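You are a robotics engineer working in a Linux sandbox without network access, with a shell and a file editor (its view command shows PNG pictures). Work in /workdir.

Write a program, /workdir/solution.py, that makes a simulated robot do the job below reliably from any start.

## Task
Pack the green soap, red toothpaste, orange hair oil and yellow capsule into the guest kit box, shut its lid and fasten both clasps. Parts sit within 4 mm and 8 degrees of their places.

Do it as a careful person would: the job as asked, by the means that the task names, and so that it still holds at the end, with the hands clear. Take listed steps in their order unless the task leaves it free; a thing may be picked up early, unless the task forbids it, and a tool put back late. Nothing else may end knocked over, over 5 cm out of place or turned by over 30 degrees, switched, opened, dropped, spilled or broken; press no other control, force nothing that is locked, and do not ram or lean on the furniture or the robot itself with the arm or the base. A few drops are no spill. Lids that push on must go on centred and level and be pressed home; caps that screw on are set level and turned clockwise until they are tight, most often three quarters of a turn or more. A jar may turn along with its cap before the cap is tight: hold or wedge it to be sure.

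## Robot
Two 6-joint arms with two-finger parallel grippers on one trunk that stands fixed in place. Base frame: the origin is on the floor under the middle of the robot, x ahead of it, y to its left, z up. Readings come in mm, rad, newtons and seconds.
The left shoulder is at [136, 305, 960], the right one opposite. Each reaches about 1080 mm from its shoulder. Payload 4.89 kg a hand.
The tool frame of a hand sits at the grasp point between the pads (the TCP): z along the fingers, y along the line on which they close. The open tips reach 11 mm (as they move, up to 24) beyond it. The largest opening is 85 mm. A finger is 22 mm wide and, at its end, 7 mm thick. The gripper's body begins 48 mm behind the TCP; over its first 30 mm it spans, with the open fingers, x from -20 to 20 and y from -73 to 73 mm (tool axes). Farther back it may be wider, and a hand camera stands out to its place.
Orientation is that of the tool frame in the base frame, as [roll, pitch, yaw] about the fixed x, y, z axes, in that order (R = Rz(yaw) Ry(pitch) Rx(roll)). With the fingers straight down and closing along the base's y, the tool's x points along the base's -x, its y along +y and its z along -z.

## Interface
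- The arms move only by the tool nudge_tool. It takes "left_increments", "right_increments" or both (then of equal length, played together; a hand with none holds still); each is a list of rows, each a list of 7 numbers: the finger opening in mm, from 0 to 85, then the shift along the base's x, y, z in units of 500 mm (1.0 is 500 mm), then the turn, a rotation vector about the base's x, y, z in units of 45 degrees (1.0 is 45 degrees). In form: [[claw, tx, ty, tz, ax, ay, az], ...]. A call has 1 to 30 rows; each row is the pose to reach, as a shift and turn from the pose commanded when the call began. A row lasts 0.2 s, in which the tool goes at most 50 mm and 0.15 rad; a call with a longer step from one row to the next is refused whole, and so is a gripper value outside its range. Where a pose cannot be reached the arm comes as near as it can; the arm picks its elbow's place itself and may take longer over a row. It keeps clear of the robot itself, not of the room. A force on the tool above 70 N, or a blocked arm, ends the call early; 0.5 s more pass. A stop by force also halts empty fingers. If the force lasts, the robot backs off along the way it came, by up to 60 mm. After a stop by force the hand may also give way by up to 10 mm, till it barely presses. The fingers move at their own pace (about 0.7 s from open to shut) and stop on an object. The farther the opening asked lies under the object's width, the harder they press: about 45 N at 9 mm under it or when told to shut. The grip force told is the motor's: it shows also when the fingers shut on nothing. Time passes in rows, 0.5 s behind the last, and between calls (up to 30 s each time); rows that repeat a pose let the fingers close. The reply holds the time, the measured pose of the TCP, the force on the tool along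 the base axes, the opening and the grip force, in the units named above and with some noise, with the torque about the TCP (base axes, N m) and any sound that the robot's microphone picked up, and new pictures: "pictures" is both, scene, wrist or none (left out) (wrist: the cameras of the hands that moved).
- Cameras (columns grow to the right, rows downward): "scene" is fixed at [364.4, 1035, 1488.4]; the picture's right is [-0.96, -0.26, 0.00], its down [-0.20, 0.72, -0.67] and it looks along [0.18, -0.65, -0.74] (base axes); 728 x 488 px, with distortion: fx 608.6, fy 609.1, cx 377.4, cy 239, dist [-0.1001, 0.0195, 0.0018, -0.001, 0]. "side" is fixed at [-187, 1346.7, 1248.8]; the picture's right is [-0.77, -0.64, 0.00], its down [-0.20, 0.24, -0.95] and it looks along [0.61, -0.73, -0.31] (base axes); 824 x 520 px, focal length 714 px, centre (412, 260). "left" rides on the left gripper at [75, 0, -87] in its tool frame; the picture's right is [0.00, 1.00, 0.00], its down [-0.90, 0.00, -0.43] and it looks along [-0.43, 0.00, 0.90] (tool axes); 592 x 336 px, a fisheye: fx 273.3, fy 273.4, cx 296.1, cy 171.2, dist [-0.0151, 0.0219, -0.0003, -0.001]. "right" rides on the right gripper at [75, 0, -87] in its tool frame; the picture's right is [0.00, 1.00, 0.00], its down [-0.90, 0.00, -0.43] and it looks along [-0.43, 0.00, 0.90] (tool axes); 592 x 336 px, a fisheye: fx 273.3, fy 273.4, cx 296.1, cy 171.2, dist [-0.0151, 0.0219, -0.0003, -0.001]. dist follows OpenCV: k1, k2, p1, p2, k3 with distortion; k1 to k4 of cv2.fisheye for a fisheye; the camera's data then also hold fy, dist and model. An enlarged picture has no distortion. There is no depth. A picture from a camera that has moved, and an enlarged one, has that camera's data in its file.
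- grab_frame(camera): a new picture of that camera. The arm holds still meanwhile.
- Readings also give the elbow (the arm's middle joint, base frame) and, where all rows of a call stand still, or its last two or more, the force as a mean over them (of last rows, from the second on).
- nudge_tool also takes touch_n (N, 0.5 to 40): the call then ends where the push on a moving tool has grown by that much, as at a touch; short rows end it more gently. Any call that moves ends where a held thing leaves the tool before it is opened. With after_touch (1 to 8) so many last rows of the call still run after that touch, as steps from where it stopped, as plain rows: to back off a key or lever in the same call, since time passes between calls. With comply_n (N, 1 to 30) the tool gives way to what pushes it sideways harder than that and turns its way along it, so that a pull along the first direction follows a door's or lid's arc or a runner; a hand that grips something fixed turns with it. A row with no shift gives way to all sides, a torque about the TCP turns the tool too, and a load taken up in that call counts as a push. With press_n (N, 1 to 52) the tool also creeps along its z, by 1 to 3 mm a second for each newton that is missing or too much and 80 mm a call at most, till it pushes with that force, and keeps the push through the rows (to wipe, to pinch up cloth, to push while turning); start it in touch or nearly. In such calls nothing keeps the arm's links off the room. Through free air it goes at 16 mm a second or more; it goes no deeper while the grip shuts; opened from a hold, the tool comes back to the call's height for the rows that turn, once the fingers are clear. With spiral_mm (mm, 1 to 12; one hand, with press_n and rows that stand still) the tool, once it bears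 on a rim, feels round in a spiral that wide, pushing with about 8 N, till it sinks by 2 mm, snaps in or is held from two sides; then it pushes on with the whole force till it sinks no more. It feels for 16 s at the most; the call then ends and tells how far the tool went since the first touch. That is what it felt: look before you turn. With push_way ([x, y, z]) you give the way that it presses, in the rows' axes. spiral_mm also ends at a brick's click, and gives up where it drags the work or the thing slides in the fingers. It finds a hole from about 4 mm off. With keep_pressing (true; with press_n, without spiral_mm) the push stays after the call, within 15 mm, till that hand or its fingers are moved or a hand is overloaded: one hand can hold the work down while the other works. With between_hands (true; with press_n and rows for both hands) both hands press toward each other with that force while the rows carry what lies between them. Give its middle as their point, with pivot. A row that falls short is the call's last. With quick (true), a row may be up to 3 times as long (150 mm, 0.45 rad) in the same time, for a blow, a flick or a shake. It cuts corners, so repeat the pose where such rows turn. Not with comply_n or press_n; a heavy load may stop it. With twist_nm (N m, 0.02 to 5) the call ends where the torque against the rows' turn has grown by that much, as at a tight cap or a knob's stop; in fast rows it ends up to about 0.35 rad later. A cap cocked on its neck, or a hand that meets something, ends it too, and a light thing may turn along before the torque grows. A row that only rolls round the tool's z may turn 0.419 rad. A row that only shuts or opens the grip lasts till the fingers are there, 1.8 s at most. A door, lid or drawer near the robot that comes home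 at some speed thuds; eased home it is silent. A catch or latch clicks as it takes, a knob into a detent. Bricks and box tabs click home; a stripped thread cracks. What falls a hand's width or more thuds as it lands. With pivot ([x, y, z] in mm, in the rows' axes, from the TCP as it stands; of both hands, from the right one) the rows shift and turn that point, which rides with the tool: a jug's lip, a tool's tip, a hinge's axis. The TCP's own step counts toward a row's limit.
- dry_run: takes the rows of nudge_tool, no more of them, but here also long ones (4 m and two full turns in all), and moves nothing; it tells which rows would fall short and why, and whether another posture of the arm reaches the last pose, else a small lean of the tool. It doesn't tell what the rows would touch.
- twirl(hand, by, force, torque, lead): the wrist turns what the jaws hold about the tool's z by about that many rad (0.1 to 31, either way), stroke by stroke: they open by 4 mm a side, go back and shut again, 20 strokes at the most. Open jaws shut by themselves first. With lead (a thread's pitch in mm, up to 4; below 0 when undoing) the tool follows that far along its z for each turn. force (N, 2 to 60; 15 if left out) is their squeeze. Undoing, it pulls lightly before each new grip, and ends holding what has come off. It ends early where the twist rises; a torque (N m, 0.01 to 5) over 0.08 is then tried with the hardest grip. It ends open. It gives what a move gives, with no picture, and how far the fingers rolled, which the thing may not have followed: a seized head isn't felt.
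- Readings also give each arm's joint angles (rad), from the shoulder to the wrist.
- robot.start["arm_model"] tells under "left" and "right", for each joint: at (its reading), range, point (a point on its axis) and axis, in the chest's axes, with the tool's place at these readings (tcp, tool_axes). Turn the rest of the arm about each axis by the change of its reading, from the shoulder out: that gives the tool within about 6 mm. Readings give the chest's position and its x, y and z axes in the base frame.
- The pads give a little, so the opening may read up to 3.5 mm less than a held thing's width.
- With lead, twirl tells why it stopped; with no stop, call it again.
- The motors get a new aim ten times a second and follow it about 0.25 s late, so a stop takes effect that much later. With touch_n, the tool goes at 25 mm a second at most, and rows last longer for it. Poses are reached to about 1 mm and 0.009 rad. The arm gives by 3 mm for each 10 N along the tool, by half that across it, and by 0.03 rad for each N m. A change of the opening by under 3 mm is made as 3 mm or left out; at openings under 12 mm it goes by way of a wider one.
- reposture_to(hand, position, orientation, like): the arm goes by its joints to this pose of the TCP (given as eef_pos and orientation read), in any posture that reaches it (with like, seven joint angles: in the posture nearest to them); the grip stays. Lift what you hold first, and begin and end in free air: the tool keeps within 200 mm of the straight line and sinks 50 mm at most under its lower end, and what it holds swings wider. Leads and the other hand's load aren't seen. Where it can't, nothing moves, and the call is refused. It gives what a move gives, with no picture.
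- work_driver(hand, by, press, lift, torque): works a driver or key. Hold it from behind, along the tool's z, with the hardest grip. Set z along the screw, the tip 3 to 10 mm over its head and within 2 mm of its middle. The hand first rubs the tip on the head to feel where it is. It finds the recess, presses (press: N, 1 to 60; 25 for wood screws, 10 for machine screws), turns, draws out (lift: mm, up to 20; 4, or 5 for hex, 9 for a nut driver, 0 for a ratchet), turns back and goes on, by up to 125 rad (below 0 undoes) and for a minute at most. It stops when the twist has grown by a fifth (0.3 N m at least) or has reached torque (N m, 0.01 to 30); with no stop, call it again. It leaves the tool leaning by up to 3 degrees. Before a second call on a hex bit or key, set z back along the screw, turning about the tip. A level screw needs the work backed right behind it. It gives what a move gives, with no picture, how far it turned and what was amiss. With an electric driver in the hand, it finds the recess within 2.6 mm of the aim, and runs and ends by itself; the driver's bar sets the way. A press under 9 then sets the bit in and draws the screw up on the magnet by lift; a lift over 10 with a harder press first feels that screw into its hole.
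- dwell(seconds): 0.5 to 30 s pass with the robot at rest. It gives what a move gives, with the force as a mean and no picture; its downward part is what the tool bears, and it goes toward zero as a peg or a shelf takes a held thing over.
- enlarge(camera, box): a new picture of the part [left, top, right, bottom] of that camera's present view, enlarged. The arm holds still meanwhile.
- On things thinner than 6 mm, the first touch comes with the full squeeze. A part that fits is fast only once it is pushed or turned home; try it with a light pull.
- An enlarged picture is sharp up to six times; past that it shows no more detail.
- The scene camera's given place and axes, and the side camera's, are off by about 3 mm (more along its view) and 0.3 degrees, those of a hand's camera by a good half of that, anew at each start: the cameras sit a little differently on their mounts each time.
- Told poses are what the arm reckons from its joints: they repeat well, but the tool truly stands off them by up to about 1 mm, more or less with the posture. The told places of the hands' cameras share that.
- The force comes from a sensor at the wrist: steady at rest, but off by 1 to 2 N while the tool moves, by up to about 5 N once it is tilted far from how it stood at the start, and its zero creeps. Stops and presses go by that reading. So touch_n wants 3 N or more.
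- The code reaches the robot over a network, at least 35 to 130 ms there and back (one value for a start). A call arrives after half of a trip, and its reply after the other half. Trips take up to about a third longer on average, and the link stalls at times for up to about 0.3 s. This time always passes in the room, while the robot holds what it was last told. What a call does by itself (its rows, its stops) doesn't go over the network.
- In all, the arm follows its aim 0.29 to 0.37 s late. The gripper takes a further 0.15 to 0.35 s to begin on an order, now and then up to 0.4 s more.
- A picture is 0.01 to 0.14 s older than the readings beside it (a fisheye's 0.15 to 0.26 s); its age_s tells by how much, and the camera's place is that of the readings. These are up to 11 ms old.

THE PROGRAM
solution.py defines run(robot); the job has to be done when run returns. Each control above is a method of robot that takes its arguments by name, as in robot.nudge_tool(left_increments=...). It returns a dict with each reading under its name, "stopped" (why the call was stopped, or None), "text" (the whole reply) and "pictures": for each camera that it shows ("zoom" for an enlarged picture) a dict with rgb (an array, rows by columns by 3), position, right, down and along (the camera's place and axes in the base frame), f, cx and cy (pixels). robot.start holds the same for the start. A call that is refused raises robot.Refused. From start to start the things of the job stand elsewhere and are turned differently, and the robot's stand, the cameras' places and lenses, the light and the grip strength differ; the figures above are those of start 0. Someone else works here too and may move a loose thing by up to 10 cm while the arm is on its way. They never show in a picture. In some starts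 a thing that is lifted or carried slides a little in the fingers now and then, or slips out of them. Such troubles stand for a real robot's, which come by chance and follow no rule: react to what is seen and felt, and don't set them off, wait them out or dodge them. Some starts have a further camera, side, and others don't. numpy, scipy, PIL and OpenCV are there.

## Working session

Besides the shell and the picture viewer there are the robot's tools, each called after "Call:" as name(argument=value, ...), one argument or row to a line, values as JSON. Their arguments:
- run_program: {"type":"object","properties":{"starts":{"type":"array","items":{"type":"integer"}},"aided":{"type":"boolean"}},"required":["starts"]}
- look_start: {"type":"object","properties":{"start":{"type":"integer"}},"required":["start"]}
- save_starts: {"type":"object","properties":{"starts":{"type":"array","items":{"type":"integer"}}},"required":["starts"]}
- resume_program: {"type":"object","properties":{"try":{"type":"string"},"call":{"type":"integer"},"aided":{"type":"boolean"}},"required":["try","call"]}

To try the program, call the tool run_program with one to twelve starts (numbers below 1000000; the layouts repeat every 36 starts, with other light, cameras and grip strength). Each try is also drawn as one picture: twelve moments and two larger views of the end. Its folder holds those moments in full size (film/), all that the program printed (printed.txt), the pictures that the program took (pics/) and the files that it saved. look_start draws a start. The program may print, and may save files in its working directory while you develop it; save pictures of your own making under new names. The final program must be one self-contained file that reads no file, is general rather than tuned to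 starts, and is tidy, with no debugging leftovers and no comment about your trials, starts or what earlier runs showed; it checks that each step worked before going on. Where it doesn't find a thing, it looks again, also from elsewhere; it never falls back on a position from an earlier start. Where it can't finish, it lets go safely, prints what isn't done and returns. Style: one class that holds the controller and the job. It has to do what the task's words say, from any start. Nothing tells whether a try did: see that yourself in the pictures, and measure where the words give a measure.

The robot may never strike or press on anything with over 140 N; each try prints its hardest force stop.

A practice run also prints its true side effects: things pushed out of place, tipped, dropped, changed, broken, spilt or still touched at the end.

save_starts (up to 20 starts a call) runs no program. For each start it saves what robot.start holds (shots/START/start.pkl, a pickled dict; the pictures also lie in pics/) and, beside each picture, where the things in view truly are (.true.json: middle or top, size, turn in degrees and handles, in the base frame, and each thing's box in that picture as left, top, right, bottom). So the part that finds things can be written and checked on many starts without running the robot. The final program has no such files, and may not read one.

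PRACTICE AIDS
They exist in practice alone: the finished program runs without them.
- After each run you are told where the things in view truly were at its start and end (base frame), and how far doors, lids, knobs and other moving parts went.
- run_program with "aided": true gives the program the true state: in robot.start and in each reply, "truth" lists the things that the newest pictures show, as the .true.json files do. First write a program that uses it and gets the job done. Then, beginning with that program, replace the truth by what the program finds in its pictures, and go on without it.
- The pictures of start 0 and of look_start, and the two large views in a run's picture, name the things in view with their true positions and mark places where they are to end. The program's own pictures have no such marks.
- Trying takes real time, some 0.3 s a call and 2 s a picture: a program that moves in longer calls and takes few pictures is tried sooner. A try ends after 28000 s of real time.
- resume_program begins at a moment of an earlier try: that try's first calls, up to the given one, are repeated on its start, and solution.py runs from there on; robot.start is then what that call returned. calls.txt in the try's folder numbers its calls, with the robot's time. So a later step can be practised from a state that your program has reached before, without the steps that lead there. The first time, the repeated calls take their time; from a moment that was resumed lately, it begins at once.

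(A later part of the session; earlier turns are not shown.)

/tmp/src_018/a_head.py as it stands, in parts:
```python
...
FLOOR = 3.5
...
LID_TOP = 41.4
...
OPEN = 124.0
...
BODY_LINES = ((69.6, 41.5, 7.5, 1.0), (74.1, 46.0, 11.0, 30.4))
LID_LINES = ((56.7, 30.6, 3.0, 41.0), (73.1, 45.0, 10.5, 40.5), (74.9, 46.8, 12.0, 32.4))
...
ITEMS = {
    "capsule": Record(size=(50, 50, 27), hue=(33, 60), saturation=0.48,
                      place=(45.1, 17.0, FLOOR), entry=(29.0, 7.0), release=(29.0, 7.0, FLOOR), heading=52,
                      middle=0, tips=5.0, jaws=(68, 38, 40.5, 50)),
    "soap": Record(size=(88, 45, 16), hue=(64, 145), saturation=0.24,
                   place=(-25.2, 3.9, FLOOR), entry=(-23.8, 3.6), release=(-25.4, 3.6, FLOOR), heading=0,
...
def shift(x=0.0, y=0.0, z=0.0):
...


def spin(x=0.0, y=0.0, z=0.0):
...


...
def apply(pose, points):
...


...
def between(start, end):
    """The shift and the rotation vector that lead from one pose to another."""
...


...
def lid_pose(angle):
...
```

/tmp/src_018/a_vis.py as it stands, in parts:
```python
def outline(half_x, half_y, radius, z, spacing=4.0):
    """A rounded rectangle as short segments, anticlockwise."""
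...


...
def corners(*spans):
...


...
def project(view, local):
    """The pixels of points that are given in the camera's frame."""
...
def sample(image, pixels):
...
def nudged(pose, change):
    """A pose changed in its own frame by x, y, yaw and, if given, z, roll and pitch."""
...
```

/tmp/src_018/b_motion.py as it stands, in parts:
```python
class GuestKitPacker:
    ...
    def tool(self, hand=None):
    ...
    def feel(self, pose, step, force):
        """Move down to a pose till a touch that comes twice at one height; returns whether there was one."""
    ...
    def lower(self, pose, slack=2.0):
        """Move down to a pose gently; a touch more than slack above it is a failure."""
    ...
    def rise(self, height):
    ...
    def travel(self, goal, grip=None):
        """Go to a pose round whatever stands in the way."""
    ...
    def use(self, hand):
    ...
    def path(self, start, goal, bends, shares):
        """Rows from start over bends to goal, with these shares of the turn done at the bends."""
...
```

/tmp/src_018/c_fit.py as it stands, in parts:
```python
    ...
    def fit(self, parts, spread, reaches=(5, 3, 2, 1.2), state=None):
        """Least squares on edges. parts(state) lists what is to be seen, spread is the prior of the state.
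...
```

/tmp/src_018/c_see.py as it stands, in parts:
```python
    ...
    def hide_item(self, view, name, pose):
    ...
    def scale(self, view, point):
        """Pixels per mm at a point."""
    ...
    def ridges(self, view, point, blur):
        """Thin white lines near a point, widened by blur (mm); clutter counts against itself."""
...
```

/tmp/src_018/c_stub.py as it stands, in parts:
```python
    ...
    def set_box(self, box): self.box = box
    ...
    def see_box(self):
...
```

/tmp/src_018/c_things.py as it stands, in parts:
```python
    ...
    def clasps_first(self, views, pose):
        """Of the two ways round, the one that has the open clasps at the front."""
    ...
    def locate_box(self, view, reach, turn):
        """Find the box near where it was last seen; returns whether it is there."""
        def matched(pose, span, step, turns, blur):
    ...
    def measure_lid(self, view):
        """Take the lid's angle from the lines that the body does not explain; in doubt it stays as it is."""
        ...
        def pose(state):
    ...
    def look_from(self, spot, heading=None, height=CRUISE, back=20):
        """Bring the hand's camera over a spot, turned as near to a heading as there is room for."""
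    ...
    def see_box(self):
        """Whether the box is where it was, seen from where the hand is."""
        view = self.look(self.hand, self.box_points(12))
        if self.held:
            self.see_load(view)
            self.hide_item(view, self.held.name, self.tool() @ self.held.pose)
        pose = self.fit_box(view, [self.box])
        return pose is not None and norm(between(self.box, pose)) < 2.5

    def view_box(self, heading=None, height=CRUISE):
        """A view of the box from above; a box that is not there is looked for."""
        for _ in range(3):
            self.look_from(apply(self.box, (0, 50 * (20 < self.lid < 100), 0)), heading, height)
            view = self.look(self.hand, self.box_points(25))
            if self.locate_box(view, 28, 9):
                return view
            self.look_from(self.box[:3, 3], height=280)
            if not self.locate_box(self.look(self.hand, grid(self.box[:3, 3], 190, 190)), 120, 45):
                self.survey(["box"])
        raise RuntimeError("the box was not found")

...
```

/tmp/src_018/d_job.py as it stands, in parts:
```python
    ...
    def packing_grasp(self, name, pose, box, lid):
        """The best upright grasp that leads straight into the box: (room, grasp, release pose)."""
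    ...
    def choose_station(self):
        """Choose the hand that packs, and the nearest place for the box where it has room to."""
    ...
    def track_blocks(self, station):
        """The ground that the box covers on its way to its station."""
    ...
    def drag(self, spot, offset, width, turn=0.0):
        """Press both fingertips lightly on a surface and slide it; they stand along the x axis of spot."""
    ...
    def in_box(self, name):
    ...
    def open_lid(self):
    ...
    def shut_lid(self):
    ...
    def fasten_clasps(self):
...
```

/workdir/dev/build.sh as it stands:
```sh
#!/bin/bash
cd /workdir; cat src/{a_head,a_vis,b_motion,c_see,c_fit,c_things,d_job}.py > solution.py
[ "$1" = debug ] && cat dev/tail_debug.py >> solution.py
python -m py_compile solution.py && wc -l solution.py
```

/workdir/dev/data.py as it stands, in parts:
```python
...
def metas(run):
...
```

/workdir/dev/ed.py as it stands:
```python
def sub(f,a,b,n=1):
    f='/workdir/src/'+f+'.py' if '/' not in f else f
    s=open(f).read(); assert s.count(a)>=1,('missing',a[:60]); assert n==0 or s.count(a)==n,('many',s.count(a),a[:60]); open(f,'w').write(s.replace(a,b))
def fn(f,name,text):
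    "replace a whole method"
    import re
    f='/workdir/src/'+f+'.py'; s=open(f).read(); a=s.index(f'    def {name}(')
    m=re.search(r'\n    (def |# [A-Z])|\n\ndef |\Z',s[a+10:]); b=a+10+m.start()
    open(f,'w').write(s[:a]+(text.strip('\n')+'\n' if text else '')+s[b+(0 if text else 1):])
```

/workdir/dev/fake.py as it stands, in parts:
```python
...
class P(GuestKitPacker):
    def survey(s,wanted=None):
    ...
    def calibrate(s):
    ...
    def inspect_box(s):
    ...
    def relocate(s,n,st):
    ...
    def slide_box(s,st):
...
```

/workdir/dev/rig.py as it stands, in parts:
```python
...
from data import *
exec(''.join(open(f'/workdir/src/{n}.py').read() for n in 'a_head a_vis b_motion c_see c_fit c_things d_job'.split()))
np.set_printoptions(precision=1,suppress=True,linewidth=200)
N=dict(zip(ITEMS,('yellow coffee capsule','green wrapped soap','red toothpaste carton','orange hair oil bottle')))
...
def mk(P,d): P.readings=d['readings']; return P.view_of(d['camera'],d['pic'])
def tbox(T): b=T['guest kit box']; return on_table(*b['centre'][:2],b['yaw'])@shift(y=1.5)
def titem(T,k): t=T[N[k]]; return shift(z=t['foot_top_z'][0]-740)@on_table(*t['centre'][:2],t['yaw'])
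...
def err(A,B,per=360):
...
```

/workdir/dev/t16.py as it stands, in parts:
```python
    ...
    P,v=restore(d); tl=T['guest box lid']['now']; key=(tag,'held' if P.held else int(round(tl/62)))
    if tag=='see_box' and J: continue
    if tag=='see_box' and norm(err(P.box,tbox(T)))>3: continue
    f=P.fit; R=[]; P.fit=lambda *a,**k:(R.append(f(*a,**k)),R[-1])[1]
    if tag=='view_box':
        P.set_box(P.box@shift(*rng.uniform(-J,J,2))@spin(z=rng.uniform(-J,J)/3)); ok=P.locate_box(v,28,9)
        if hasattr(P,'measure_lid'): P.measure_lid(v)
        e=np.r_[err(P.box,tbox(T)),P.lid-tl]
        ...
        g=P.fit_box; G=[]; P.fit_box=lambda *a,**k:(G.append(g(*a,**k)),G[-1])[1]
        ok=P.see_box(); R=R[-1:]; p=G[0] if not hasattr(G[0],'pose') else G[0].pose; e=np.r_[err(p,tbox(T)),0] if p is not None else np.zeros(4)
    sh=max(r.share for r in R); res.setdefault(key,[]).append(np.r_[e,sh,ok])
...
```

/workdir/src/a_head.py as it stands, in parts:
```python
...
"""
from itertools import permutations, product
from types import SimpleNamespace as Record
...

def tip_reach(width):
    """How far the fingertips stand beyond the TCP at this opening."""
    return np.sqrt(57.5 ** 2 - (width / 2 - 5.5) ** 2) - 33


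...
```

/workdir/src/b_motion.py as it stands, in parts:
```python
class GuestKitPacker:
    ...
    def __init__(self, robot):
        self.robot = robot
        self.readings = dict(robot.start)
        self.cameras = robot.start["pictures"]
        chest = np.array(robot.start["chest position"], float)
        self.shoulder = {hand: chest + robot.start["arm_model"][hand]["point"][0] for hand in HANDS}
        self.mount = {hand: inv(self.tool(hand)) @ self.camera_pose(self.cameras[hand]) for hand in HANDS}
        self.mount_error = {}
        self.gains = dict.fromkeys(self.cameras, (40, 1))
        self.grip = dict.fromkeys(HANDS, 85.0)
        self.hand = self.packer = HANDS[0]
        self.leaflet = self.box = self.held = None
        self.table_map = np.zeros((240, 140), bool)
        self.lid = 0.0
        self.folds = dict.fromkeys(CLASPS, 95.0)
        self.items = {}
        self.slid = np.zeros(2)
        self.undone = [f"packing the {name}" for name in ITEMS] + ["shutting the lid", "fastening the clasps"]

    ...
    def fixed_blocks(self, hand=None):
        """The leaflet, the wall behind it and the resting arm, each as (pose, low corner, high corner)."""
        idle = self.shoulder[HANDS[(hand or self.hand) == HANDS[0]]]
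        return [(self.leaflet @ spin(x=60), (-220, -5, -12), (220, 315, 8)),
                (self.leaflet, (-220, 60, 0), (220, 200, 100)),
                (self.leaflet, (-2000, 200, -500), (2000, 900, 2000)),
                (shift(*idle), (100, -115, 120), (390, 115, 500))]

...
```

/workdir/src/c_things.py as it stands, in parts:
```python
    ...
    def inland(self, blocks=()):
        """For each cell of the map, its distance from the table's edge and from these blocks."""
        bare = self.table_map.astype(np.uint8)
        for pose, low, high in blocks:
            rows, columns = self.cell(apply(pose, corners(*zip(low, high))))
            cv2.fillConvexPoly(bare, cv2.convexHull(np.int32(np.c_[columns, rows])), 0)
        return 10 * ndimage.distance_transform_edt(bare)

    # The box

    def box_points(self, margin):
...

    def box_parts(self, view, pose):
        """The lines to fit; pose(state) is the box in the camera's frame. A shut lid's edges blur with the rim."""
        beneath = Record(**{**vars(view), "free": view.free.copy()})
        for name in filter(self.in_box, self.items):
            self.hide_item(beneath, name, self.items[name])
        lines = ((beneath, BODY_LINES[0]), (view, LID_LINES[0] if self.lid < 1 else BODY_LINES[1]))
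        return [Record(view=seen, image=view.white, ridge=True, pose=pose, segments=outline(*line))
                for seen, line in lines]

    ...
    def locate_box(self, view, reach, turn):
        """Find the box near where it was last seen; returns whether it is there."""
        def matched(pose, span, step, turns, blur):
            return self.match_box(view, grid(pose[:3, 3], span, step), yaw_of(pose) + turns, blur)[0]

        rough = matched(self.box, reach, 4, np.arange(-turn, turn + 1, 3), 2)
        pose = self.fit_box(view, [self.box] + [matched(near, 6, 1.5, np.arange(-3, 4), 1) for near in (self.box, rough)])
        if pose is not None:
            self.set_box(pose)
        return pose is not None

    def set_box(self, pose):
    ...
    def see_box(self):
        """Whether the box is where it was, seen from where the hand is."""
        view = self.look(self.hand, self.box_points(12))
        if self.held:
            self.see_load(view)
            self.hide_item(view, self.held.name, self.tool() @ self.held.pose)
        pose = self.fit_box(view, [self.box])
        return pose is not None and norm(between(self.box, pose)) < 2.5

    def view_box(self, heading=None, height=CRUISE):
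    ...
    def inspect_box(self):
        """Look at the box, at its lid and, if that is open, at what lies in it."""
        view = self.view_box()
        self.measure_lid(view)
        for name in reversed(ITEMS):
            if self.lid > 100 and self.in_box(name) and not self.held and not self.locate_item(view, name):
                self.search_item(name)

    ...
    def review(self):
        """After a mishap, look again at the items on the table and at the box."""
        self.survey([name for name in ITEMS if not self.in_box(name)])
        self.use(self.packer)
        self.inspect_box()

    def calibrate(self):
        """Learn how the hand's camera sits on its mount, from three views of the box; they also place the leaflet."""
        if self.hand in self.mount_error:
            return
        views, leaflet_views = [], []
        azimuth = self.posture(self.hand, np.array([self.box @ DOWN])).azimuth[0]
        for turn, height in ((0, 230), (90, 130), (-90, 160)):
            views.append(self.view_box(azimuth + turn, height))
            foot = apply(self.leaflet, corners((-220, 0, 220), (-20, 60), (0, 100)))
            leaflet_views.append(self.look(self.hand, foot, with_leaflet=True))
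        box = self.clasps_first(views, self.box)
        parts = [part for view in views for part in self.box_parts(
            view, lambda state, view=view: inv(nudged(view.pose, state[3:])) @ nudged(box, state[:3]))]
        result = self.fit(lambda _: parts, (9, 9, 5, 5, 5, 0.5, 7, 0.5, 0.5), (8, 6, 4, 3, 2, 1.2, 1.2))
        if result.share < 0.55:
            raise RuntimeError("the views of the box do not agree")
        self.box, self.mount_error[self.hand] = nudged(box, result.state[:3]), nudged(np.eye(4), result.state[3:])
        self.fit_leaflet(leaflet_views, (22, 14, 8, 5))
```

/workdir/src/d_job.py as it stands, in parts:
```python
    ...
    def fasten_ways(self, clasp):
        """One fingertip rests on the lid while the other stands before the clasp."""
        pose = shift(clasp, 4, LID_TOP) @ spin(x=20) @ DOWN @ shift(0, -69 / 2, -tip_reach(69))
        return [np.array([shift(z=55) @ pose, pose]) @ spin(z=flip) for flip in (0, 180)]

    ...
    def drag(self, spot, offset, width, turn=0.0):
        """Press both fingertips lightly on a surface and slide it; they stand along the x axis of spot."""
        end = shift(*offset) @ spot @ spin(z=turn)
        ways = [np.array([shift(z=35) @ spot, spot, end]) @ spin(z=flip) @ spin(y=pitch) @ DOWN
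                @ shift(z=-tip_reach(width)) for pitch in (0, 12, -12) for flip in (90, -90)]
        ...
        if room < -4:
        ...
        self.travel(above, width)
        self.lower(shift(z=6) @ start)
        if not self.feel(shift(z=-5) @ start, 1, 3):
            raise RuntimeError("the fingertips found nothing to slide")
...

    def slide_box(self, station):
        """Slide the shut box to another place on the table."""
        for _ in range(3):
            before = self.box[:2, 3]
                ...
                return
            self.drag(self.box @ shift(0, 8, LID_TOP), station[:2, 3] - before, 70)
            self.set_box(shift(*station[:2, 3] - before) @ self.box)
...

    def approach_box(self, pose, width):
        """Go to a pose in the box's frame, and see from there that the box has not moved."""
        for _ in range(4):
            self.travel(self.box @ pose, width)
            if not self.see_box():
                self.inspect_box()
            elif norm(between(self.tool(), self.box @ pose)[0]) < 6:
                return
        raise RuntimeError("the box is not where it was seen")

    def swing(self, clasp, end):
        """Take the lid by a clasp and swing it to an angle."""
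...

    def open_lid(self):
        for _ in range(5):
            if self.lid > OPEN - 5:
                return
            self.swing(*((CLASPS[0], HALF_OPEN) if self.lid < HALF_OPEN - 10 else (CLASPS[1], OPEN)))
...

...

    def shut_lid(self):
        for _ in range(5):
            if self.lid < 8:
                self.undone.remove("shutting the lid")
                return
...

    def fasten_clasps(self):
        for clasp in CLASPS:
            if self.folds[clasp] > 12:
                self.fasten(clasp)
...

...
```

```bash
cd /workdir && python - <<'E'
import sys; sys.path.insert(0,'dev')
from ed import *
sub('dev/t16.py',"        ok=P.see_box();","        P.see_load=lambda v:None; ok=P.see_box();")
E
cd dev; python t16.py '01[678]*' | grep -v 018_start124
cd /workdir && python - <<'E'
import sys; sys.path.insert(0,'dev')
from ed import *
fn('c_things','box_parts','''
    def box_parts(self, view, pose, lid=None):
        """The lines to fit; pose(state) is the box in the camera's frame, lid(state) the angle of an open lid."""
        beneath = Record(**{**vars(view), "free": view.free.copy()})
        for name in filter(self.in_box, self.items):
            self.hide_item(beneath, name, self.items[name])
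        lines = [(beneath, pose, BODY_LINES[0]), (view, pose, BODY_LINES[1] if lid else LID_LINES[0])]
        if lid:
            lines += [(view, lambda state: pose(state) @ lid_pose(lid(state)), line) for line in LID_LINES]
        return [Record(view=seen, image=view.white, ridge=True, pose=place, segments=outline(*line))
                for seen, place, line in lines]
''')
fn('c_things','measure_lid','')
fn('c_things','fit_box','''
    def match_lid(self, view, box):
        """The lid's angle by the lines that the body does not explain; in doubt it stays as it was."""
        camera = inv(view.pose) @ box
        image = self.ridges(view, box[:3, 3], 0.8)
        body = [project(view, apply(camera, outline(*line)[:, 0])).round().astype(np.int32) for line in BODY_LINES]
        cv2.polylines(image, body, True, 0, int(4 * self.scale(view, box[:3, 3])) + 1)
        lines = np.vstack([outline(*line)[:, 0] for line in LID_LINES + LID_LINES[:1]])
        angles = np.arange(0, 171, 0.5)
        scores = sample(image, project(view, np.array([apply(camera @ lid_pose(a), lines) for a in angles]))).mean(1)
        best = np.argmax(scores * np.where(abs(angles - self.lid) < 6, 1.5, 1))
        return angles[best] * (angles[best] > 2.5) if scores[best] > 0.1 else self.lid

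    def fit_box(self, view, starts):
        """The box's exact pose and its lid's angle near one of these rough poses, or None if its lines are not there."""
        best, most = None, 0.4
        reaches = (3, 2, 1.2) if self.hand in self.mount_error else (4, 3, 2.5)
        for start in starts:
            lid = self.match_lid(view, start)
            parts = self.box_parts(view, lambda state: inv(view.pose) @ nudged(start, state[:3]),
                                   (lambda state: lid + state[3]) if lid else None)
            result = self.fit(lambda _: parts, (5, 5, 3, 3), reaches)
            if result.share > most and result.doubt[:3].max() < 0.7:
                best, most = Record(pose=nudged(start, result.state[:3]), lid=lid + result.state[3]), result.share
        return best
''')
sub('c_things','''        pose = self.fit_box(view, [self.box] + [matched(near, 6, 1.5, np.arange(-3, 4), 1) for near in (self.box, rough)])
        if pose is not None:
            self.set_box(pose)
        return pose is not None
''','''        starts = [matched(near, 6, 1.5, np.arange(-3, 4), 1) for near in (self.box, rough)]
        found = self.fit_box(view, [self.box, *starts])
        if found:
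            self.set_box(found.pose)
            self.lid = found.lid
        return bool(found)
''')
sub('c_things','''        pose = self.fit_box(view, [self.box])
        return pose is not None and norm(between(self.box, pose)) < 2.5
''','''        found = self.fit_box(view, [self.box])
        return bool(found) and norm(between(self.box, found.pose)) < 2.5
''')
sub('c_things','''        self.measure_lid(view)
''','')
E
cd dev; python t16.py '01[678]*'
```

```text
018_start123#33 ('view_box', 1) True [ 0.4  4.8  0.2 -3.8] [0.49, 0.54, 0.54]
018_start126#35 ('see_box', 0) False [-1.   0.7  0.1  0. ] [0.96]
('see_box', 'held') 94 fail 0 rms [0.7, 0.69, 0.31, 0.0] share [0.52, 0.7, 0.83]
('see_box', 0) 74 fail 1 rms [0.72, 0.59, 0.29, 0.0] share [0.59, 0.75, 0.87]
('see_box', 1) 46 fail 0 rms [0.65, 0.74, 0.26, 0.0] share [0.66, 0.75, 0.86]
('see_box', 2) 46 fail 0 rms [0.67, 0.72, 0.33, 0.0] share [0.53, 0.62, 0.83]
('view_box', 0) 65 fail 0 rms [0.72, 0.59, 0.3, 0.0] share [0.56, 0.73, 0.89]
('view_box', 1) 70 fail 2 rms [0.63, 2.14, 0.28, 1.61] share [0.39, 0.5, 0.59]
('view_box', 2) 154 fail 0 rms [0.67, 0.6, 0.32, 1.27] share [0.74, 0.76, 0.8]
89.97850179672241
016_start75#28 ('view_box', 1) False [-0.8 -0.2  0.7 -0.5] [0.34, 0.34, 0.34]
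016_start75#30 ('view_box', 1) False [-0.6  0.8  0.3 -0.5] [0.33, 0.33, 0.33]
016_start75#32 ('view_box', 1) False [-0.5  0.5  0.3 -0.5] [0.33, 0.33, 0.33]
016_start75#34 ('view_box', 1) False [-0.6  0.3  0.3 -0.5] [0.32, 0.32, 0.32]
018_start124#30 ('view_box', 1) True [ 0.1  5.3  0.2 -4.1] [0.51, 0.5, 0.5]
018_start124#32 ('view_box', 1) True [ 0.4  5.1  0.3 -3.4] [0.49, 0.49, 0.49]
018_start124#34 ('view_box', 1) False [ 0.3  5.1 -0.2 -3.4] [0.35, 0.35, 0.35]
018_start124#38 ('view_box', 1) False [ 0.2  5.5  0.3 -4.4] [0.37, 0.37, 0.37]
018_start124#40 ('view_box', 1) False [ 0.1  5.2  0.3 -3.9] [0.39, 0.39, 0.39]
018_start124#41 ('view_box', 1) True [ 0.4  5.2  0.2 -3.8] [0.51, 0.51, 0.51]
018_start124#43 ('view_box', 1) False [ 0.3  5.3  0.2 -3.9] [0.39, 0.39, 0.39]
018_start119#11 ('see_box', 1) True [-1.3 -2.2 -0.4  0. ] [0.91]
018_start126#35 ('see_box', 0) False [-1.   0.7  0.1  0. ] [0.96]
('see_box', 'held') 94 fail 0 rms [0.69, 0.58, 0.31, 0.0] share [0.55, 0.66, 0.81]
('see_box', 0) 74 fail 1 rms [0.72, 0.58, 0.29, 0.0] share [0.59, 0.75, 0.87]
('see_box', 1) 46 fail 0 rms [0.65, 0.74, 0.27, 0.0] share [0.51, 0.57, 0.72]
('see_box', 2) 46 fail 0 rms [0.63, 0.65, 0.34, 0.0] share [0.54, 0.65, 0.84]
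('view_box', 0) 65 fail 0 rms [0.72, 0.59, 0.3, 0.0] share [0.56, 0.73, 0.89]
('view_box', 1) 70 fail 8 rms [0.67, 1.75, 0.28, 1.24] share [0.32, 0.39, 0.53]
('view_box', 2) 154 fail 0 rms [0.68, 0.56, 0.31, 0.72] share [0.52, 0.65, 0.75]
138.97018551826477
```

```bash
cd /workdir && cp /tmp/src_018/c_things.py src/ && python - <<'E'
import sys; sys.path.insert(0,'dev')
from ed import *
sub('c_things','''        pose = self.fit_box(view, [self.box])
        return pose is not None and norm(between(self.box, pose)) < 2.5
''','''        known = self.box
        return self.locate_box(view, 8, 3) and norm(between(known, self.box)) < 8
''')
sub('c_things','''"""Whether the box is where it was, seen from where the hand is."""''','''"""Find the box from where the hand is; returns whether it is about where it was."""''')
sub('c_things','''            self.look_from(apply(self.box, (0, 50 * (20 < self.lid < 100), 0)), heading, height)
''','''            behind = 25 - 25 * self.tool()[:3, 0] @ self.box[:3, 1] if 20 < self.lid < 100 else 0
            self.look_from(apply(self.box, (0, behind, 0)), heading, height)
''')
sub('c_things','''"""A view of the box from above; a box that is not there is looked for."""''','''"""A view of the box from above, not edge-on to its lid; a box that is not there is looked for."""''')
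sub('dev/t16.py',"    if tag=='see_box' and J: continue\n    if tag=='see_box' and norm(err(P.box,tbox(T)))>3: continue\n","")
sub('dev/t16.py',"R=R[-1:]; ","")
sub('dev/t16.py',"        P.see_load=lambda","        P.set_box(P.box@shift(*rng.uniform(-J,J,2))@spin(z=rng.uniform(-J,J)/3)); P.see_load=lambda")
E
cd dev; (python t16.py '01[678]*' > /tmp/a.txt & python t16.py '01[678]*' 4 > /tmp/b.txt; wait); grep -hv "018_start124.*view_box" /tmp/a.txt /tmp/b.txt
```

```text
018_start123#33 ('view_box', 1) True [ 0.4  4.8  0.2 -3.8] [0.49, 0.54, 0.54]
('see_box', 'held') 94 fail 0 rms [0.7, 0.69, 0.31, 0.0] share [0.52, 0.7, 0.83]
('see_box', 0) 77 fail 0 rms [0.72, 0.59, 0.29, 0.0] share [0.59, 0.76, 0.88]
('see_box', 1) 53 fail 0 rms [0.61, 0.81, 0.26, 0.0] share [0.66, 0.75, 0.85]
('see_box', 2) 46 fail 0 rms [0.67, 0.72, 0.33, 0.0] share [0.53, 0.62, 0.83]
('view_box', 0) 65 fail 0 rms [0.72, 0.59, 0.3, 0.0] share [0.56, 0.73, 0.89]
('view_box', 1) 70 fail 2 rms [0.63, 2.14, 0.28, 1.61] share [0.39, 0.5, 0.59]
('view_box', 2) 154 fail 0 rms [0.67, 0.6, 0.32, 1.27] share [0.74, 0.76, 0.8]
88.20112729072571
018_start123#33 ('view_box', 1) True [ 0.4  4.8  0.2 -3.8] [0.48, 0.56, 0.56]
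017_start108#37 ('see_box', 0) False [-0.   0.3  0.5  0. ] [0.27, 0.93, 0.91]
018_start124#46 ('see_box', 1) False [0.2 1.2 0.3 0. ] [0.61, 0.61, 0.81]
('see_box', 'held') 94 fail 0 rms [0.69, 0.68, 0.31, 0.0] share [0.51, 0.68, 0.85]
('see_box', 0) 77 fail 1 rms [0.72, 0.6, 0.29, 0.0] share [0.59, 0.73, 0.85]
('see_box', 1) 53 fail 1 rms [0.62, 0.81, 0.26, 0.0] share [0.66, 0.7, 0.86]
('see_box', 2) 46 fail 0 rms [0.68, 0.72, 0.33, 0.0] share [0.53, 0.61, 0.81]
('view_box', 0) 65 fail 0 rms [0.72, 0.59, 0.3, 0.0] share [0.58, 0.71, 0.89]
('view_box', 1) 70 fail 0 rms [0.63, 2.42, 0.28, 1.92] share [0.43, 0.51, 0.59]
('view_box', 2) 154 fail 0 rms [0.67, 0.6, 0.32, 1.26] share [0.71, 0.76, 0.8]
88.4252700805664
```

```bash
cd /workdir && python - <<'E'
import sys; sys.path.insert(0,'dev')
from ed import *
sub('d_job','shift(clasp, 4, LID_TOP)','shift(clasp, 5.5, LID_TOP)')
from rig import *
for r in sorted(glob.glob('runs/01[678]*')):
    M=metas(r[5:]); 
    for a,b in zip(M,M[1:]):
        for k,n in [*N.items(),('box','guest kit box'),('leaflet','leaflet')]:
            if n in a['truth'] and n in b['truth']:
                dd=norm(np.array(a['truth'][n]['centre'][:2])-b['truth'][n]['centre'][:2]); s=b['state']
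                bel=s['box'] if k=='box' else s['items'].get(k)
                if s['held'] and s['held'].name==k: continue
                if dd>7 and (bel is None or norm(bel[:2,3]-b['truth'][n]['centre'][:2])>7): print(b['file'],b['tag'],k,round(dd))
E
```

```text
017_start108#40 view_box capsule 8
017_start108#40 view_box soap 8
017_start108#40 view_box toothpaste 8
017_start113#18 overviews capsule 348
018_start116#34 view_box capsule 8
018_start116#34 view_box soap 10
018_start116#34 view_box toothpaste 10
018_start116#34 view_box hair oil 9
018_start116#34 view_box box 9
018_start122#35 view_box capsule 8
018_start122#35 view_box soap 8
018_start122#35 view_box toothpaste 7
018_start122#35 view_box hair oil 8
018_start122#35 view_box box 7
```

```bash
cd /workdir && python - <<'E'
import sys; sys.path.insert(0,'dev')
from ed import *
fn('d_job','approach_box','''
    def approach_box(self, pose, width):
        """Go to a pose in the box's frame, and see from there that the box has not moved."""
        known = self.box
        self.travel(known @ pose, width)
        if not self.see_box():
            self.inspect_box()
            if norm(between(known, self.box)) > 12:
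                raise RuntimeError("the box has been moved")
            self.travel(self.box @ pose, width)
''')
fn('d_job','prepare','''
    def in_track(self, name, station):
        """Whether an item lies where the box would pass on its way to its station."""
        length, breadth, _ = ITEMS[name].size
        sides = corners(np.linspace(-length / 2, length / 2, 7), (-breadth / 2, breadth / 2), (5,))
        return any(distance(apply(self.items[name], sides), block).min() < 10
                   for block in self.track_blocks(station)[1:])

    def prepare(self):
        """Unless the box is at its station: put it where a hand can work, and clear what it or its lid would block."""
        if self.station is not None and norm(between(self.station, self.box)) < 25:
            return
        self.station = None
        self.choose_station()
        self.use(self.packer)
        self.calibrate()
        station = self.choose_station()
        for name in filterfalse(self.in_box, ITEMS):
            if self.in_track(name, station) or self.packing_grasp(name, self.items[name], station, OPEN + 3)[0] < 4:
                self.relocate(name, station)
        self.use(self.packer)
        self.calibrate()
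        self.slide_box(station)
        self.station = self.box
''')
sub('a_head','import permutations','import filterfalse, permutations')
sub('a_head','''def tip_reach(''','''def distance(points, block):
    """How far points lie outside a block, which is (pose, low corner, high corner); inside it is negative."""
    pose, low, high = block
    local = apply(inv(pose), points)
    outside = np.maximum(np.array(low) - local, local - high)
    return norm(np.maximum(outside, 0), axis=-1) + np.minimum(outside.max(-1), 0)


def tip_reach(''')
sub('b_motion','''        for pose, low, high in blocks:
            local = apply(inv(pose), centres)
            outside = np.maximum(np.array(low) - local, local - high)
            gaps = norm(np.maximum(outside, 0), axis=2) + np.minimum(outside.max(2), 0)
            margins.append((gaps - radii).min(1))
        return np.min(margins, axis=0)
''','''        return np.min(margins + [(distance(centres, block) - radii).min(1) for block in blocks], axis=0)
''')
sub('b_motion','''"""The leaflet, the wall behind it and the resting arm, each as (pose, low corner, high corner)."""''','''"""The leaflet, the wall behind it and the resting arm."""''')
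sub('b_motion','self.leaflet = self.box = self.held = None','self.leaflet = self.box = self.station = self.held = None')
sub('d_job','''    def open_lid(self):
        for _ in range(5):
''','''    def open_lid(self):
        for _ in range(5):
            self.prepare()
''')
sub('d_job','''    def shut_lid(self):
        for _ in range(5):
''','''    def shut_lid(self):
        for _ in range(5):
            self.prepare()
''')
sub('d_job','''    def fasten_clasps(self):
''','''    def fasten_clasps(self):
        self.prepare()
''')
sub('d_job','''        self.lower(shift(z=6) @ start)
''','''        if self.feel(shift(z=6) @ start, 2.5, 4):
            self.rise(4)
''')
sub('d_job','''        """Slide the shut box to another place on the table."""
''','''        """Slide the box to another place on the table, by its lid or by what is uppermost in it."""
        top = FLOOR + sum(ITEMS[name].size[2] for name in ("soap", "hair oil") if self.in_box(name))
        spot, width = (shift(0, 8, LID_TOP), 70) if self.lid < 8 else (shift(-12, -3, top), 36)
''')
sub('d_job','self.drag(self.box @ shift(0, 8, LID_TOP), station[:2, 3] - before, 70)','self.drag(self.box @ spot, station[:2, 3] - before, width)')
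sub('c_things','box = self.clasps_first(views, self.box)','box = self.box if self.mount_error else self.clasps_first(views, self.box)')
sub('c_things','self.survey([name for name in ITEMS if not self.in_box(name)])','self.survey(filterfalse(self.in_box, ITEMS))')
E
(python dev/fake.py -j 3 $(seq 0 17) > /tmp/a.txt & python dev/fake.py -j 3 $(seq 18 35) > /tmp/b.txt; wait); grep -hE 'HIGH [a-z ]* [0-9]{3}|:|OPEN' /tmp/a.txt /tmp/b.txt; wc -l /tmp/a.txt /tmp/b.txt; dev/build.sh debug; python -c "print([ (3600*k+l) for k,l in zip(range(1,13),range(20,32))])"
```

```text
  18 /tmp/a.txt
  18 /tmp/b.txt
  36 total
1503 solution.py
[3620, 7221, 10822, 14423, 18024, 21625, 25226, 28827, 32428, 36029, 39630, 43231]
```

Call:
run_program(
  starts=[3620,7221,10822,14423,18024,21625,25226,28827,32428,36029,39630,43231],
)

```text
start 3620: the simulator could not run this start; take another

start 7221: the program ran to its end; ended at 336 s after 181 calls; force stops 0; side effects: none; picture: runs/019_start7221/film.png
truly, at the start (base frame, mm): guest kit box middle [711.0, 60.0, 756.0], turned 28.0 degrees; red toothpaste carton middle [1017.0, 271.0, 749.0], turned -123.0 degrees; green wrapped soap middle [827.0, 337.0, 748.0], turned 105.0 degrees; yellow coffee capsule middle [682.0, 228.0, 753.0], turned -68.0 degrees; orange hair oil bottle middle [628.0, -75.0, 748.0], turned -98.0 degrees; guest box lid middle [711.0, 62.0, 780.0], turned to -0.0 degrees (shut 0.0, open 170.0); leaflet middle [933.0, -16.0, 873.0], turned -134.0 degrees
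truly, at the end (base frame, mm): guest kit box middle [713.0, 60.0, 756.0], turned 29.0 degrees; red toothpaste carton middle [721.0, 30.0, 753.0], turned -150.0 degrees; green wrapped soap middle [688.0, 53.0, 752.0], turned 30.0 degrees; yellow coffee capsule middle [742.0, 98.0, 757.0], turned -167.0 degrees; orange hair oil bottle middle [699.0, 50.0, 768.0], turned 29.0 degrees
truly, parts that move: guest box lid turns from 0 (shut) to 170 (open) degrees: -0 at the start, -0 to 124.1 on the way, -0 at the end; right clasp turns from 0 (shut) to 95 (open) degrees: 95 at the start, -0 to 95 on the way, -0 at the end; left clasp turns from 0 (shut) to 95 (open) degrees: 95 at the start, -0 to 95 on the way, -0 at the end
The guest kit is packed and fastened.

start 10822: the program ran to its end; ended at 318 s after 169 calls; force stops 0; side effects: none; picture: runs/019_start10822/film.png
truly, at the start (base frame, mm): guest kit box middle [710.0, -38.0, 756.0], turned -13.0 degrees; red toothpaste carton middle [923.0, 159.0, 749.0], turned -51.0 degrees; green wrapped soap middle [856.0, 52.0, 748.0], turned -149.0 degrees; yellow coffee capsule middle [601.0, -137.0, 753.0], turned -73.0 degrees; orange hair oil bottle middle [802.0, 140.0, 748.0], turned -176.0 degrees; guest box lid middle [710.0, -37.0, 780.0], turned to -0.0 degrees (shut 0.0, open 170.0); leaflet middle [876.0, -155.0, 873.0], turned -135.0 degrees
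truly, at the end (base frame, mm): guest kit box middle [712.0, -31.0, 756.0], turned -14.0 degrees; red toothpaste carton middle [697.0, -59.0, 753.0], turned -14.0 degrees; green wrapped soap middle [689.0, -21.0, 752.0], turned 166.0 degrees; yellow coffee capsule middle [760.0, -25.0, 757.0], turned -35.0 degrees; orange hair oil bottle middle [694.0, -30.0, 768.0], turned -14.0 degrees
truly, parts that move: guest box lid turns from 0 (shut) to 170 (open) degrees: -0 at the start, -0 to 124.3 on the way, -0 at the end; right clasp turns from 0 (shut) to 95 (open) degrees: 95 at the start, -0 to 95 on the way, -0 at the end; left clasp turns from 0 (shut) to 95 (open) degrees: 95 at the start, -0 to 95 on the way, -0 at the end
The guest kit is packed and fastened.

start 14423: the program ran to its end; ended at 317 s after 170 calls; force stops 0; side effects: none; picture: runs/019_start14423/film.png
truly, at the start (base frame, mm): guest kit box middle [605.0, 12.0, 756.0], turned -27.0 degrees; red toothpaste carton middle [736.0, 88.0, 749.0], turned -135.0 degrees; green wrapped soap middle [915.0, 255.0, 748.0], turned 128.0 degrees; yellow coffee capsule middle [664.0, -124.0, 753.0], turned -110.0 degrees; orange hair oil bottle middle [468.0, -83.0, 748.0], turned 175.0 degrees; guest box lid middle [606.0, 13.0, 780.0], turned to -0.0 degrees (shut 0.0, open 170.0); leaflet middle [804.0, -193.0, 873.0], turned -136.0 degrees
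truly, at the end (base frame, mm): guest kit box middle [610.0, 16.0, 756.0], turned -25.0 degrees; red toothpaste carton middle [590.0, -8.0, 753.0], turned 156.0 degrees; green wrapped soap middle [590.0, 30.0, 752.0], turned 155.0 degrees; yellow coffee capsule middle [658.0, 14.0, 757.0], turned -84.0 degrees; orange hair oil bottle middle [593.0, 21.0, 768.0], turned -25.0 degrees
truly, parts that move: guest box lid turns from 0 (shut) to 170 (open) degrees: -0 at the start, -0 to 124.9 on the way, -0 at the end; right clasp turns from 0 (shut) to 95 (open) degrees: 95 at the start, -0 to 95 on the way, -0 at the end; left clasp turns from 0 (shut) to 95 (open) degrees: 95 at the start, -0 to 95 on the way, -0 at the end
The guest kit is packed and fastened.

start 18024: the program ran to its end; ended at 316 s after 177 calls; force stops 0; side effects: none; picture: runs/019_start18024/film.png
truly, at the start (base frame, mm): guest kit box middle [636.0, 32.0, 756.0], turned -115.0 degrees; red toothpaste carton middle [774.0, 214.0, 749.0], turned 79.0 degrees; green wrapped soap middle [970.0, 134.0, 748.0], turned -81.0 degrees; yellow coffee capsule middle [647.0, -146.0, 753.0], turned -162.0 degrees; orange hair oil bottle middle [736.0, -67.0, 748.0], turned 21.0 degrees; leaflet middle [876.0, -155.0, 873.0], turned -135.0 degrees; guest box lid middle [638.0, 31.0, 780.0], turned to -0.0 degrees (shut 0.0, open 170.0); right clasp middle [567.0, 18.0, 780.0], turned to 95.0 degrees (shut 0.0, open 95.0)
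truly, at the end (base frame, mm): guest kit box middle [642.0, 30.0, 756.0], turned -115.0 degrees; red toothpaste carton middle [619.0, 50.0, 753.0], turned 65.0 degrees; green wrapped soap middle [658.0, 51.0, 752.0], turned -115.0 degrees; yellow coffee capsule middle [640.0, -19.0, 757.0], turned 134.0 degrees; orange hair oil bottle middle [647.0, 47.0, 768.0], turned -115.0 degrees
truly, parts that move: guest box lid turns from 0 (shut) to 170 (open) degrees: -0 at the start, -0 to 124.9 on the way, -0 at the end; right clasp turns from 0 (shut) to 95 (open) degrees: 95 at the start, -0 to 95 on the way, -0 at the end; left clasp turns from 0 (shut) to 95 (open) degrees: 95 at the start, -0 to 95 on the way, -0 at the end
The guest kit is packed and fastened.

start 21625: the program ran to its end; ended at 298 s after 157 calls; force stops 0; side effects: none; picture: runs/019_start21625/film.png
truly, at the start (base frame, mm): guest kit box middle [667.0, 1.0, 756.0], turned -12.0 degrees; red toothpaste carton middle [826.0, 256.0, 749.0], turned 108.0 degrees; green wrapped soap middle [675.0, 219.0, 748.0], turned -89.0 degrees; yellow coffee capsule middle [515.0, -93.0, 753.0], turned 101.0 degrees; orange hair oil bottle middle [492.0, 66.0, 748.0], turned -103.0 degrees; guest box lid middle [668.0, 3.0, 780.0], turned to -0.0 degrees (shut 0.0, open 170.0); leaflet middle [820.0, -137.0, 873.0], turned -135.0 degrees
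truly, at the end (base frame, mm): guest kit box middle [667.0, 1.0, 756.0], turned -11.0 degrees; red toothpaste carton middle [653.0, -26.0, 753.0], turned 168.0 degrees; green wrapped soap middle [644.0, 12.0, 752.0], turned -11.0 degrees; yellow coffee capsule middle [714.0, 11.0, 757.0], turned 147.0 degrees; orange hair oil bottle middle [649.0, 2.0, 768.0], turned -11.0 degrees
truly, parts that move: guest box lid turns from 0 (shut) to 170 (open) degrees: -0 at the start, -0 to 124.4 on the way, -0 at the end; left clasp turns from 0 (shut) to 95 (open) degrees: 95 at the start, -0 to 95 on the way, -0 at the end; right clasp turns from 0 (shut) to 95 (open) degrees: 95 at the start, -0 to 95 on the way, -0 at the end
The guest kit is packed and fastened.

start 25226: the program ran to its end; ended at 308 s after 159 calls; force stops 0; side effects: none; picture: runs/019_start25226/film.png
truly, at the start (base frame, mm): guest kit box middle [586.0, 150.0, 756.0], turned 98.0 degrees; red toothpaste carton middle [826.0, 193.0, 749.0], turned 57.0 degrees; green wrapped soap middle [798.0, 299.0, 748.0], turned 96.0 degrees; yellow coffee capsule middle [695.0, 57.0, 753.0], turned -87.0 degrees; orange hair oil bottle middle [508.0, -21.0, 748.0], turned 34.0 degrees; guest box lid middle [584.0, 150.0, 780.0], turned to -0.0 degrees (shut 0.0, open 170.0); leaflet middle [779.0, -106.0, 873.0], turned -133.0 degrees
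truly, at the end (base frame, mm): guest kit box middle [590.0, 151.0, 756.0], turned 98.0 degrees; red toothpaste carton middle [621.0, 147.0, 753.0], turned 97.0 degrees; green wrapped soap middle [589.0, 124.0, 752.0], turned 98.0 degrees; yellow coffee capsule middle [565.0, 193.0, 757.0], turned -112.0 degrees; orange hair oil bottle middle [595.0, 133.0, 768.0], turned 98.0 degrees
truly, parts that move: guest box lid turns from 0 (shut) to 170 (open) degrees: -0 at the start, -0 to 124.4 on the way, -0 at the end; left clasp turns from 0 (shut) to 95 (open) degrees: 95 at the start, -0 to 95 on the way, -0 at the end; right clasp turns from 0 (shut) to 95 (open) degrees: 95 at the start, -0 to 95 on the way, -0 at the end
The guest kit is packed and fastened.

start 28827: the program ran to its end; ended at 306 s after 164 calls; force stops 0; side effects: none; picture: runs/019_start28827/film.png
truly, at the start (base frame, mm): guest kit box middle [586.0, 12.0, 756.0], turned -7.0 degrees; red toothpaste carton middle [828.0, 177.0, 749.0], turned 4.0 degrees; green wrapped soap middle [729.0, 279.0, 748.0], turned -89.0 degrees; yellow coffee capsule middle [659.0, 133.0, 753.0], turned -155.0 degrees; orange hair oil bottle middle [603.0, 223.0, 748.0], turned -151.0 degrees; left clasp middle [537.0, -39.0, 780.0], turned to 95.0 degrees (shut 0.0, open 95.0); right clasp middle [620.0, -50.0, 780.0], turned to 95.0 degrees (shut 0.0, open 95.0); guest box lid middle [586.0, 13.0, 780.0], turned to -0.0 degrees (shut 0.0, open 170.0); leaflet middle [841.0, -49.0, 873.0], turned -135.0 degrees
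truly, at the end (base frame, mm): guest kit box middle [588.0, 8.0, 756.0], turned -6.0 degrees; red toothpaste carton middle [577.0, -22.0, 753.0], turned -6.0 degrees; green wrapped soap middle [564.0, 15.0, 752.0], turned 173.0 degrees; yellow coffee capsule middle [635.0, 21.0, 757.0], turned -106.0 degrees; orange hair oil bottle middle [571.0, 7.0, 768.0], turned -6.0 degrees
truly, parts that move: left clasp turns from 0 (shut) to 95 (open) degrees: 95 at the start, -0 to 95 on the way, -0 at the end; right clasp turns from 0 (shut) to 95 (open) degrees: 95 at the start, -0 to 95 on the way, -0 at the end; guest box lid turns from 0 (shut) to 170 (open) degrees: -0 at the start, -0 to 125.4 on the way, -0 at the end
The guest kit is packed and fastened.

start 32428: the program ran to its end; ended at 338 s after 177 calls; force stops 0; side effects: none; picture: runs/019_start32428/film.png
truly, at the start (base frame, mm): guest kit box middle [686.0, 78.0, 756.0], turned 44.0 degrees; red toothpaste carton middle [834.0, 236.0, 749.0], turned -80.0 degrees; green wrapped soap middle [699.0, 276.0, 748.0], turned 166.0 degrees; yellow coffee capsule middle [716.0, -26.0, 753.0], turned -129.0 degrees; orange hair oil bottle middle [577.0, -14.0, 748.0], turned 80.0 degrees; guest box lid middle [684.0, 79.0, 780.0], turned to -0.0 degrees (shut 0.0, open 170.0); leaflet middle [831.0, -128.0, 873.0], turned -135.0 degrees
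truly, at the end (base frame, mm): guest kit box middle [684.0, 77.0, 756.0], turned 44.0 degrees; red toothpaste carton middle [700.0, 50.0, 753.0], turned -136.0 degrees; green wrapped soap middle [662.0, 63.0, 752.0], turned -136.0 degrees; yellow coffee capsule middle [704.0, 121.0, 757.0], turned -21.0 degrees; orange hair oil bottle middle [673.0, 63.0, 768.0], turned 44.0 degrees
truly, parts that move: guest box lid turns from 0 (shut) to 170 (open) degrees: -0 at the start, -0 to 123.5 on the way, -0 at the end; right clasp turns from 0 (shut) to 95 (open) degrees: 95 at the start, -0 to 95 on the way, -0 at the end; left clasp turns from 0 (shut) to 95 (open) degrees: 95 at the start, -0 to 95 on the way, -0 at the end
The guest kit is packed and fastened.

start 36029: the program ran to its end; ended at 332 s after 161 calls; force stops 0; side effects: none; picture: runs/019_start36029/film.png
truly, at the start (base frame, mm): guest kit box middle [727.0, 82.0, 756.0], turned 114.0 degrees; red toothpaste carton middle [598.0, 208.0, 749.0], turned -151.0 degrees; green wrapped soap middle [856.0, 172.0, 748.0], turned 166.0 degrees; yellow coffee capsule middle [504.0, -64.0, 753.0], turned 58.0 degrees; orange hair oil bottle middle [531.0, 97.0, 748.0], turned -64.0 degrees; guest box lid middle [725.0, 81.0, 780.0], turned to -0.0 degrees (shut 0.0, open 170.0); right clasp middle [762.0, 143.0, 780.0], turned to 95.0 degrees (shut 0.0, open 95.0); left clasp middle [796.0, 66.0, 780.0], turned to 95.0 degrees (shut 0.0, open 95.0); leaflet middle [904.0, -37.0, 873.0], turned -138.0 degrees
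truly, at the end (base frame, mm): guest kit box middle [730.0, 82.0, 756.0], turned 113.0 degrees; red toothpaste carton middle [761.0, 86.0, 753.0], turned 113.0 degrees; green wrapped soap middle [735.0, 56.0, 752.0], turned 112.0 degrees; yellow coffee capsule middle [696.0, 116.0, 757.0], turned 48.0 degrees; orange hair oil bottle middle [739.0, 67.0, 768.0], turned 113.0 degrees
truly, parts that move: guest box lid turns from 0 (shut) to 170 (open) degrees: -0 at the start, -0 to 124.6 on the way, -0 at the end; right clasp turns from 0 (shut) to 95 (open) degrees: 95 at the start, -0 to 95 on the way, -0 at the end; left clasp turns from 0 (shut) to 95 (open) degrees: 95 at the start, -0 to 95 on the way, -0 at the end
The guest kit is packed and fastened.

start 39630: the program ran to its end; ended at 315 s after 167 calls; force stops 0; side effects: none; picture: runs/019_start39630/film.png
truly, at the start (base frame, mm): guest kit box middle [678.0, 72.0, 756.0], turned -67.0 degrees; red toothpaste carton middle [794.0, 264.0, 749.0], turned 15.0 degrees; green wrapped soap middle [828.0, 106.0, 748.0], turned 103.0 degrees; yellow coffee capsule middle [571.0, -134.0, 753.0], turned 47.0 degrees; orange hair oil bottle middle [459.0, -39.0, 748.0], turned -132.0 degrees; leaflet middle [847.0, -121.0, 873.0], turned -138.0 degrees; left clasp middle [609.0, 88.0, 780.0], turned to 95.0 degrees (shut 0.0, open 95.0); guest box lid middle [680.0, 73.0, 780.0], turned to -0.0 degrees (shut 0.0, open 170.0)
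truly, at the end (base frame, mm): guest kit box middle [681.0, 72.0, 756.0], turned -67.0 degrees; red toothpaste carton middle [650.0, 68.0, 753.0], turned -67.0 degrees; green wrapped soap middle [675.0, 98.0, 752.0], turned 113.0 degrees; yellow coffee capsule middle [715.0, 38.0, 757.0], turned 29.0 degrees; orange hair oil bottle middle [671.0, 87.0, 768.0], turned -67.0 degrees
truly, parts that move: left clasp turns from 0 (shut) to 95 (open) degrees: 95 at the start, -0 to 95 on the way, -0 at the end; guest box lid turns from 0 (shut) to 170 (open) degrees: -0 at the start, -0 to 125.7 on the way, -0 at the end; right clasp turns from 0 (shut) to 95 (open) degrees: 95 at the start, -0 to 95 on the way, -0 at the end
The guest kit is packed and fastened.

start 43231: the program ran to its end; ended at 487 s after 262 calls; force stops 0; side effects: none; picture: runs/019_start43231/film.png
truly, at the start (base frame, mm): guest kit box middle [450.0, -596.0, 756.0], turned -165.0 degrees; red toothpaste carton middle [639.0, -449.0, 749.0], turned 158.0 degrees; green wrapped soap middle [683.0, -545.0, 748.0], turned -84.0 degrees; yellow coffee capsule middle [333.0, -474.0, 753.0], turned 80.0 degrees; orange hair oil bottle middle [495.0, -410.0, 748.0], turned -142.0 degrees; left clasp middle [476.0, -529.0, 780.0], turned to 95.0 degrees (shut 0.0, open 95.0); right clasp middle [395.0, -552.0, 780.0], turned to 95.0 degrees (shut 0.0, open 95.0); guest box lid middle [451.0, -597.0, 780.0], turned to -0.0 degrees (shut 0.0, open 170.0); leaflet middle [510.0, -779.0, 873.0], turned 180.0 degrees
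truly, at the end (base frame, mm): guest kit box middle [441.0, -592.0, 756.0], turned -165.0 degrees; red toothpaste carton middle [445.0, -560.0, 753.0], turned -165.0 degrees; green wrapped soap middle [467.0, -590.0, 752.0], turned -164.0 degrees; yellow coffee capsule middle [403.0, -622.0, 757.0], turned 144.0 degrees; orange hair oil bottle middle [457.0, -585.0, 768.0], turned -165.0 degrees; right clasp middle [388.0, -557.0, 766.0], turned to -0.0 degrees (shut 0.0, open 95.0); left clasp middle [469.0, -535.0, 766.0], turned to -0.0 degrees (shut 0.0, open 95.0); guest box lid middle [442.0, -594.0, 780.0], turned to -0.0 degrees (shut 0.0, open 170.0); ink pad middle [500.0, 580.0, 748.0], turned -90.0 degrees
truly, parts that move: left clasp turns from 0 (shut) to 95 (open) degrees: 95 at the start, -0 to 95 on the way, -0 at the end; right clasp turns from 0 (shut) to 95 (open) degrees: 95 at the start, -0 to 95 on the way, -0 at the end; guest box lid turns from 0 (shut) to 170 (open) degrees: -0 at the start, -0 to 125.2 on the way, -0 at the end
fill: the toothpaste does not go into its place
The guest kit is packed and fastened.
```

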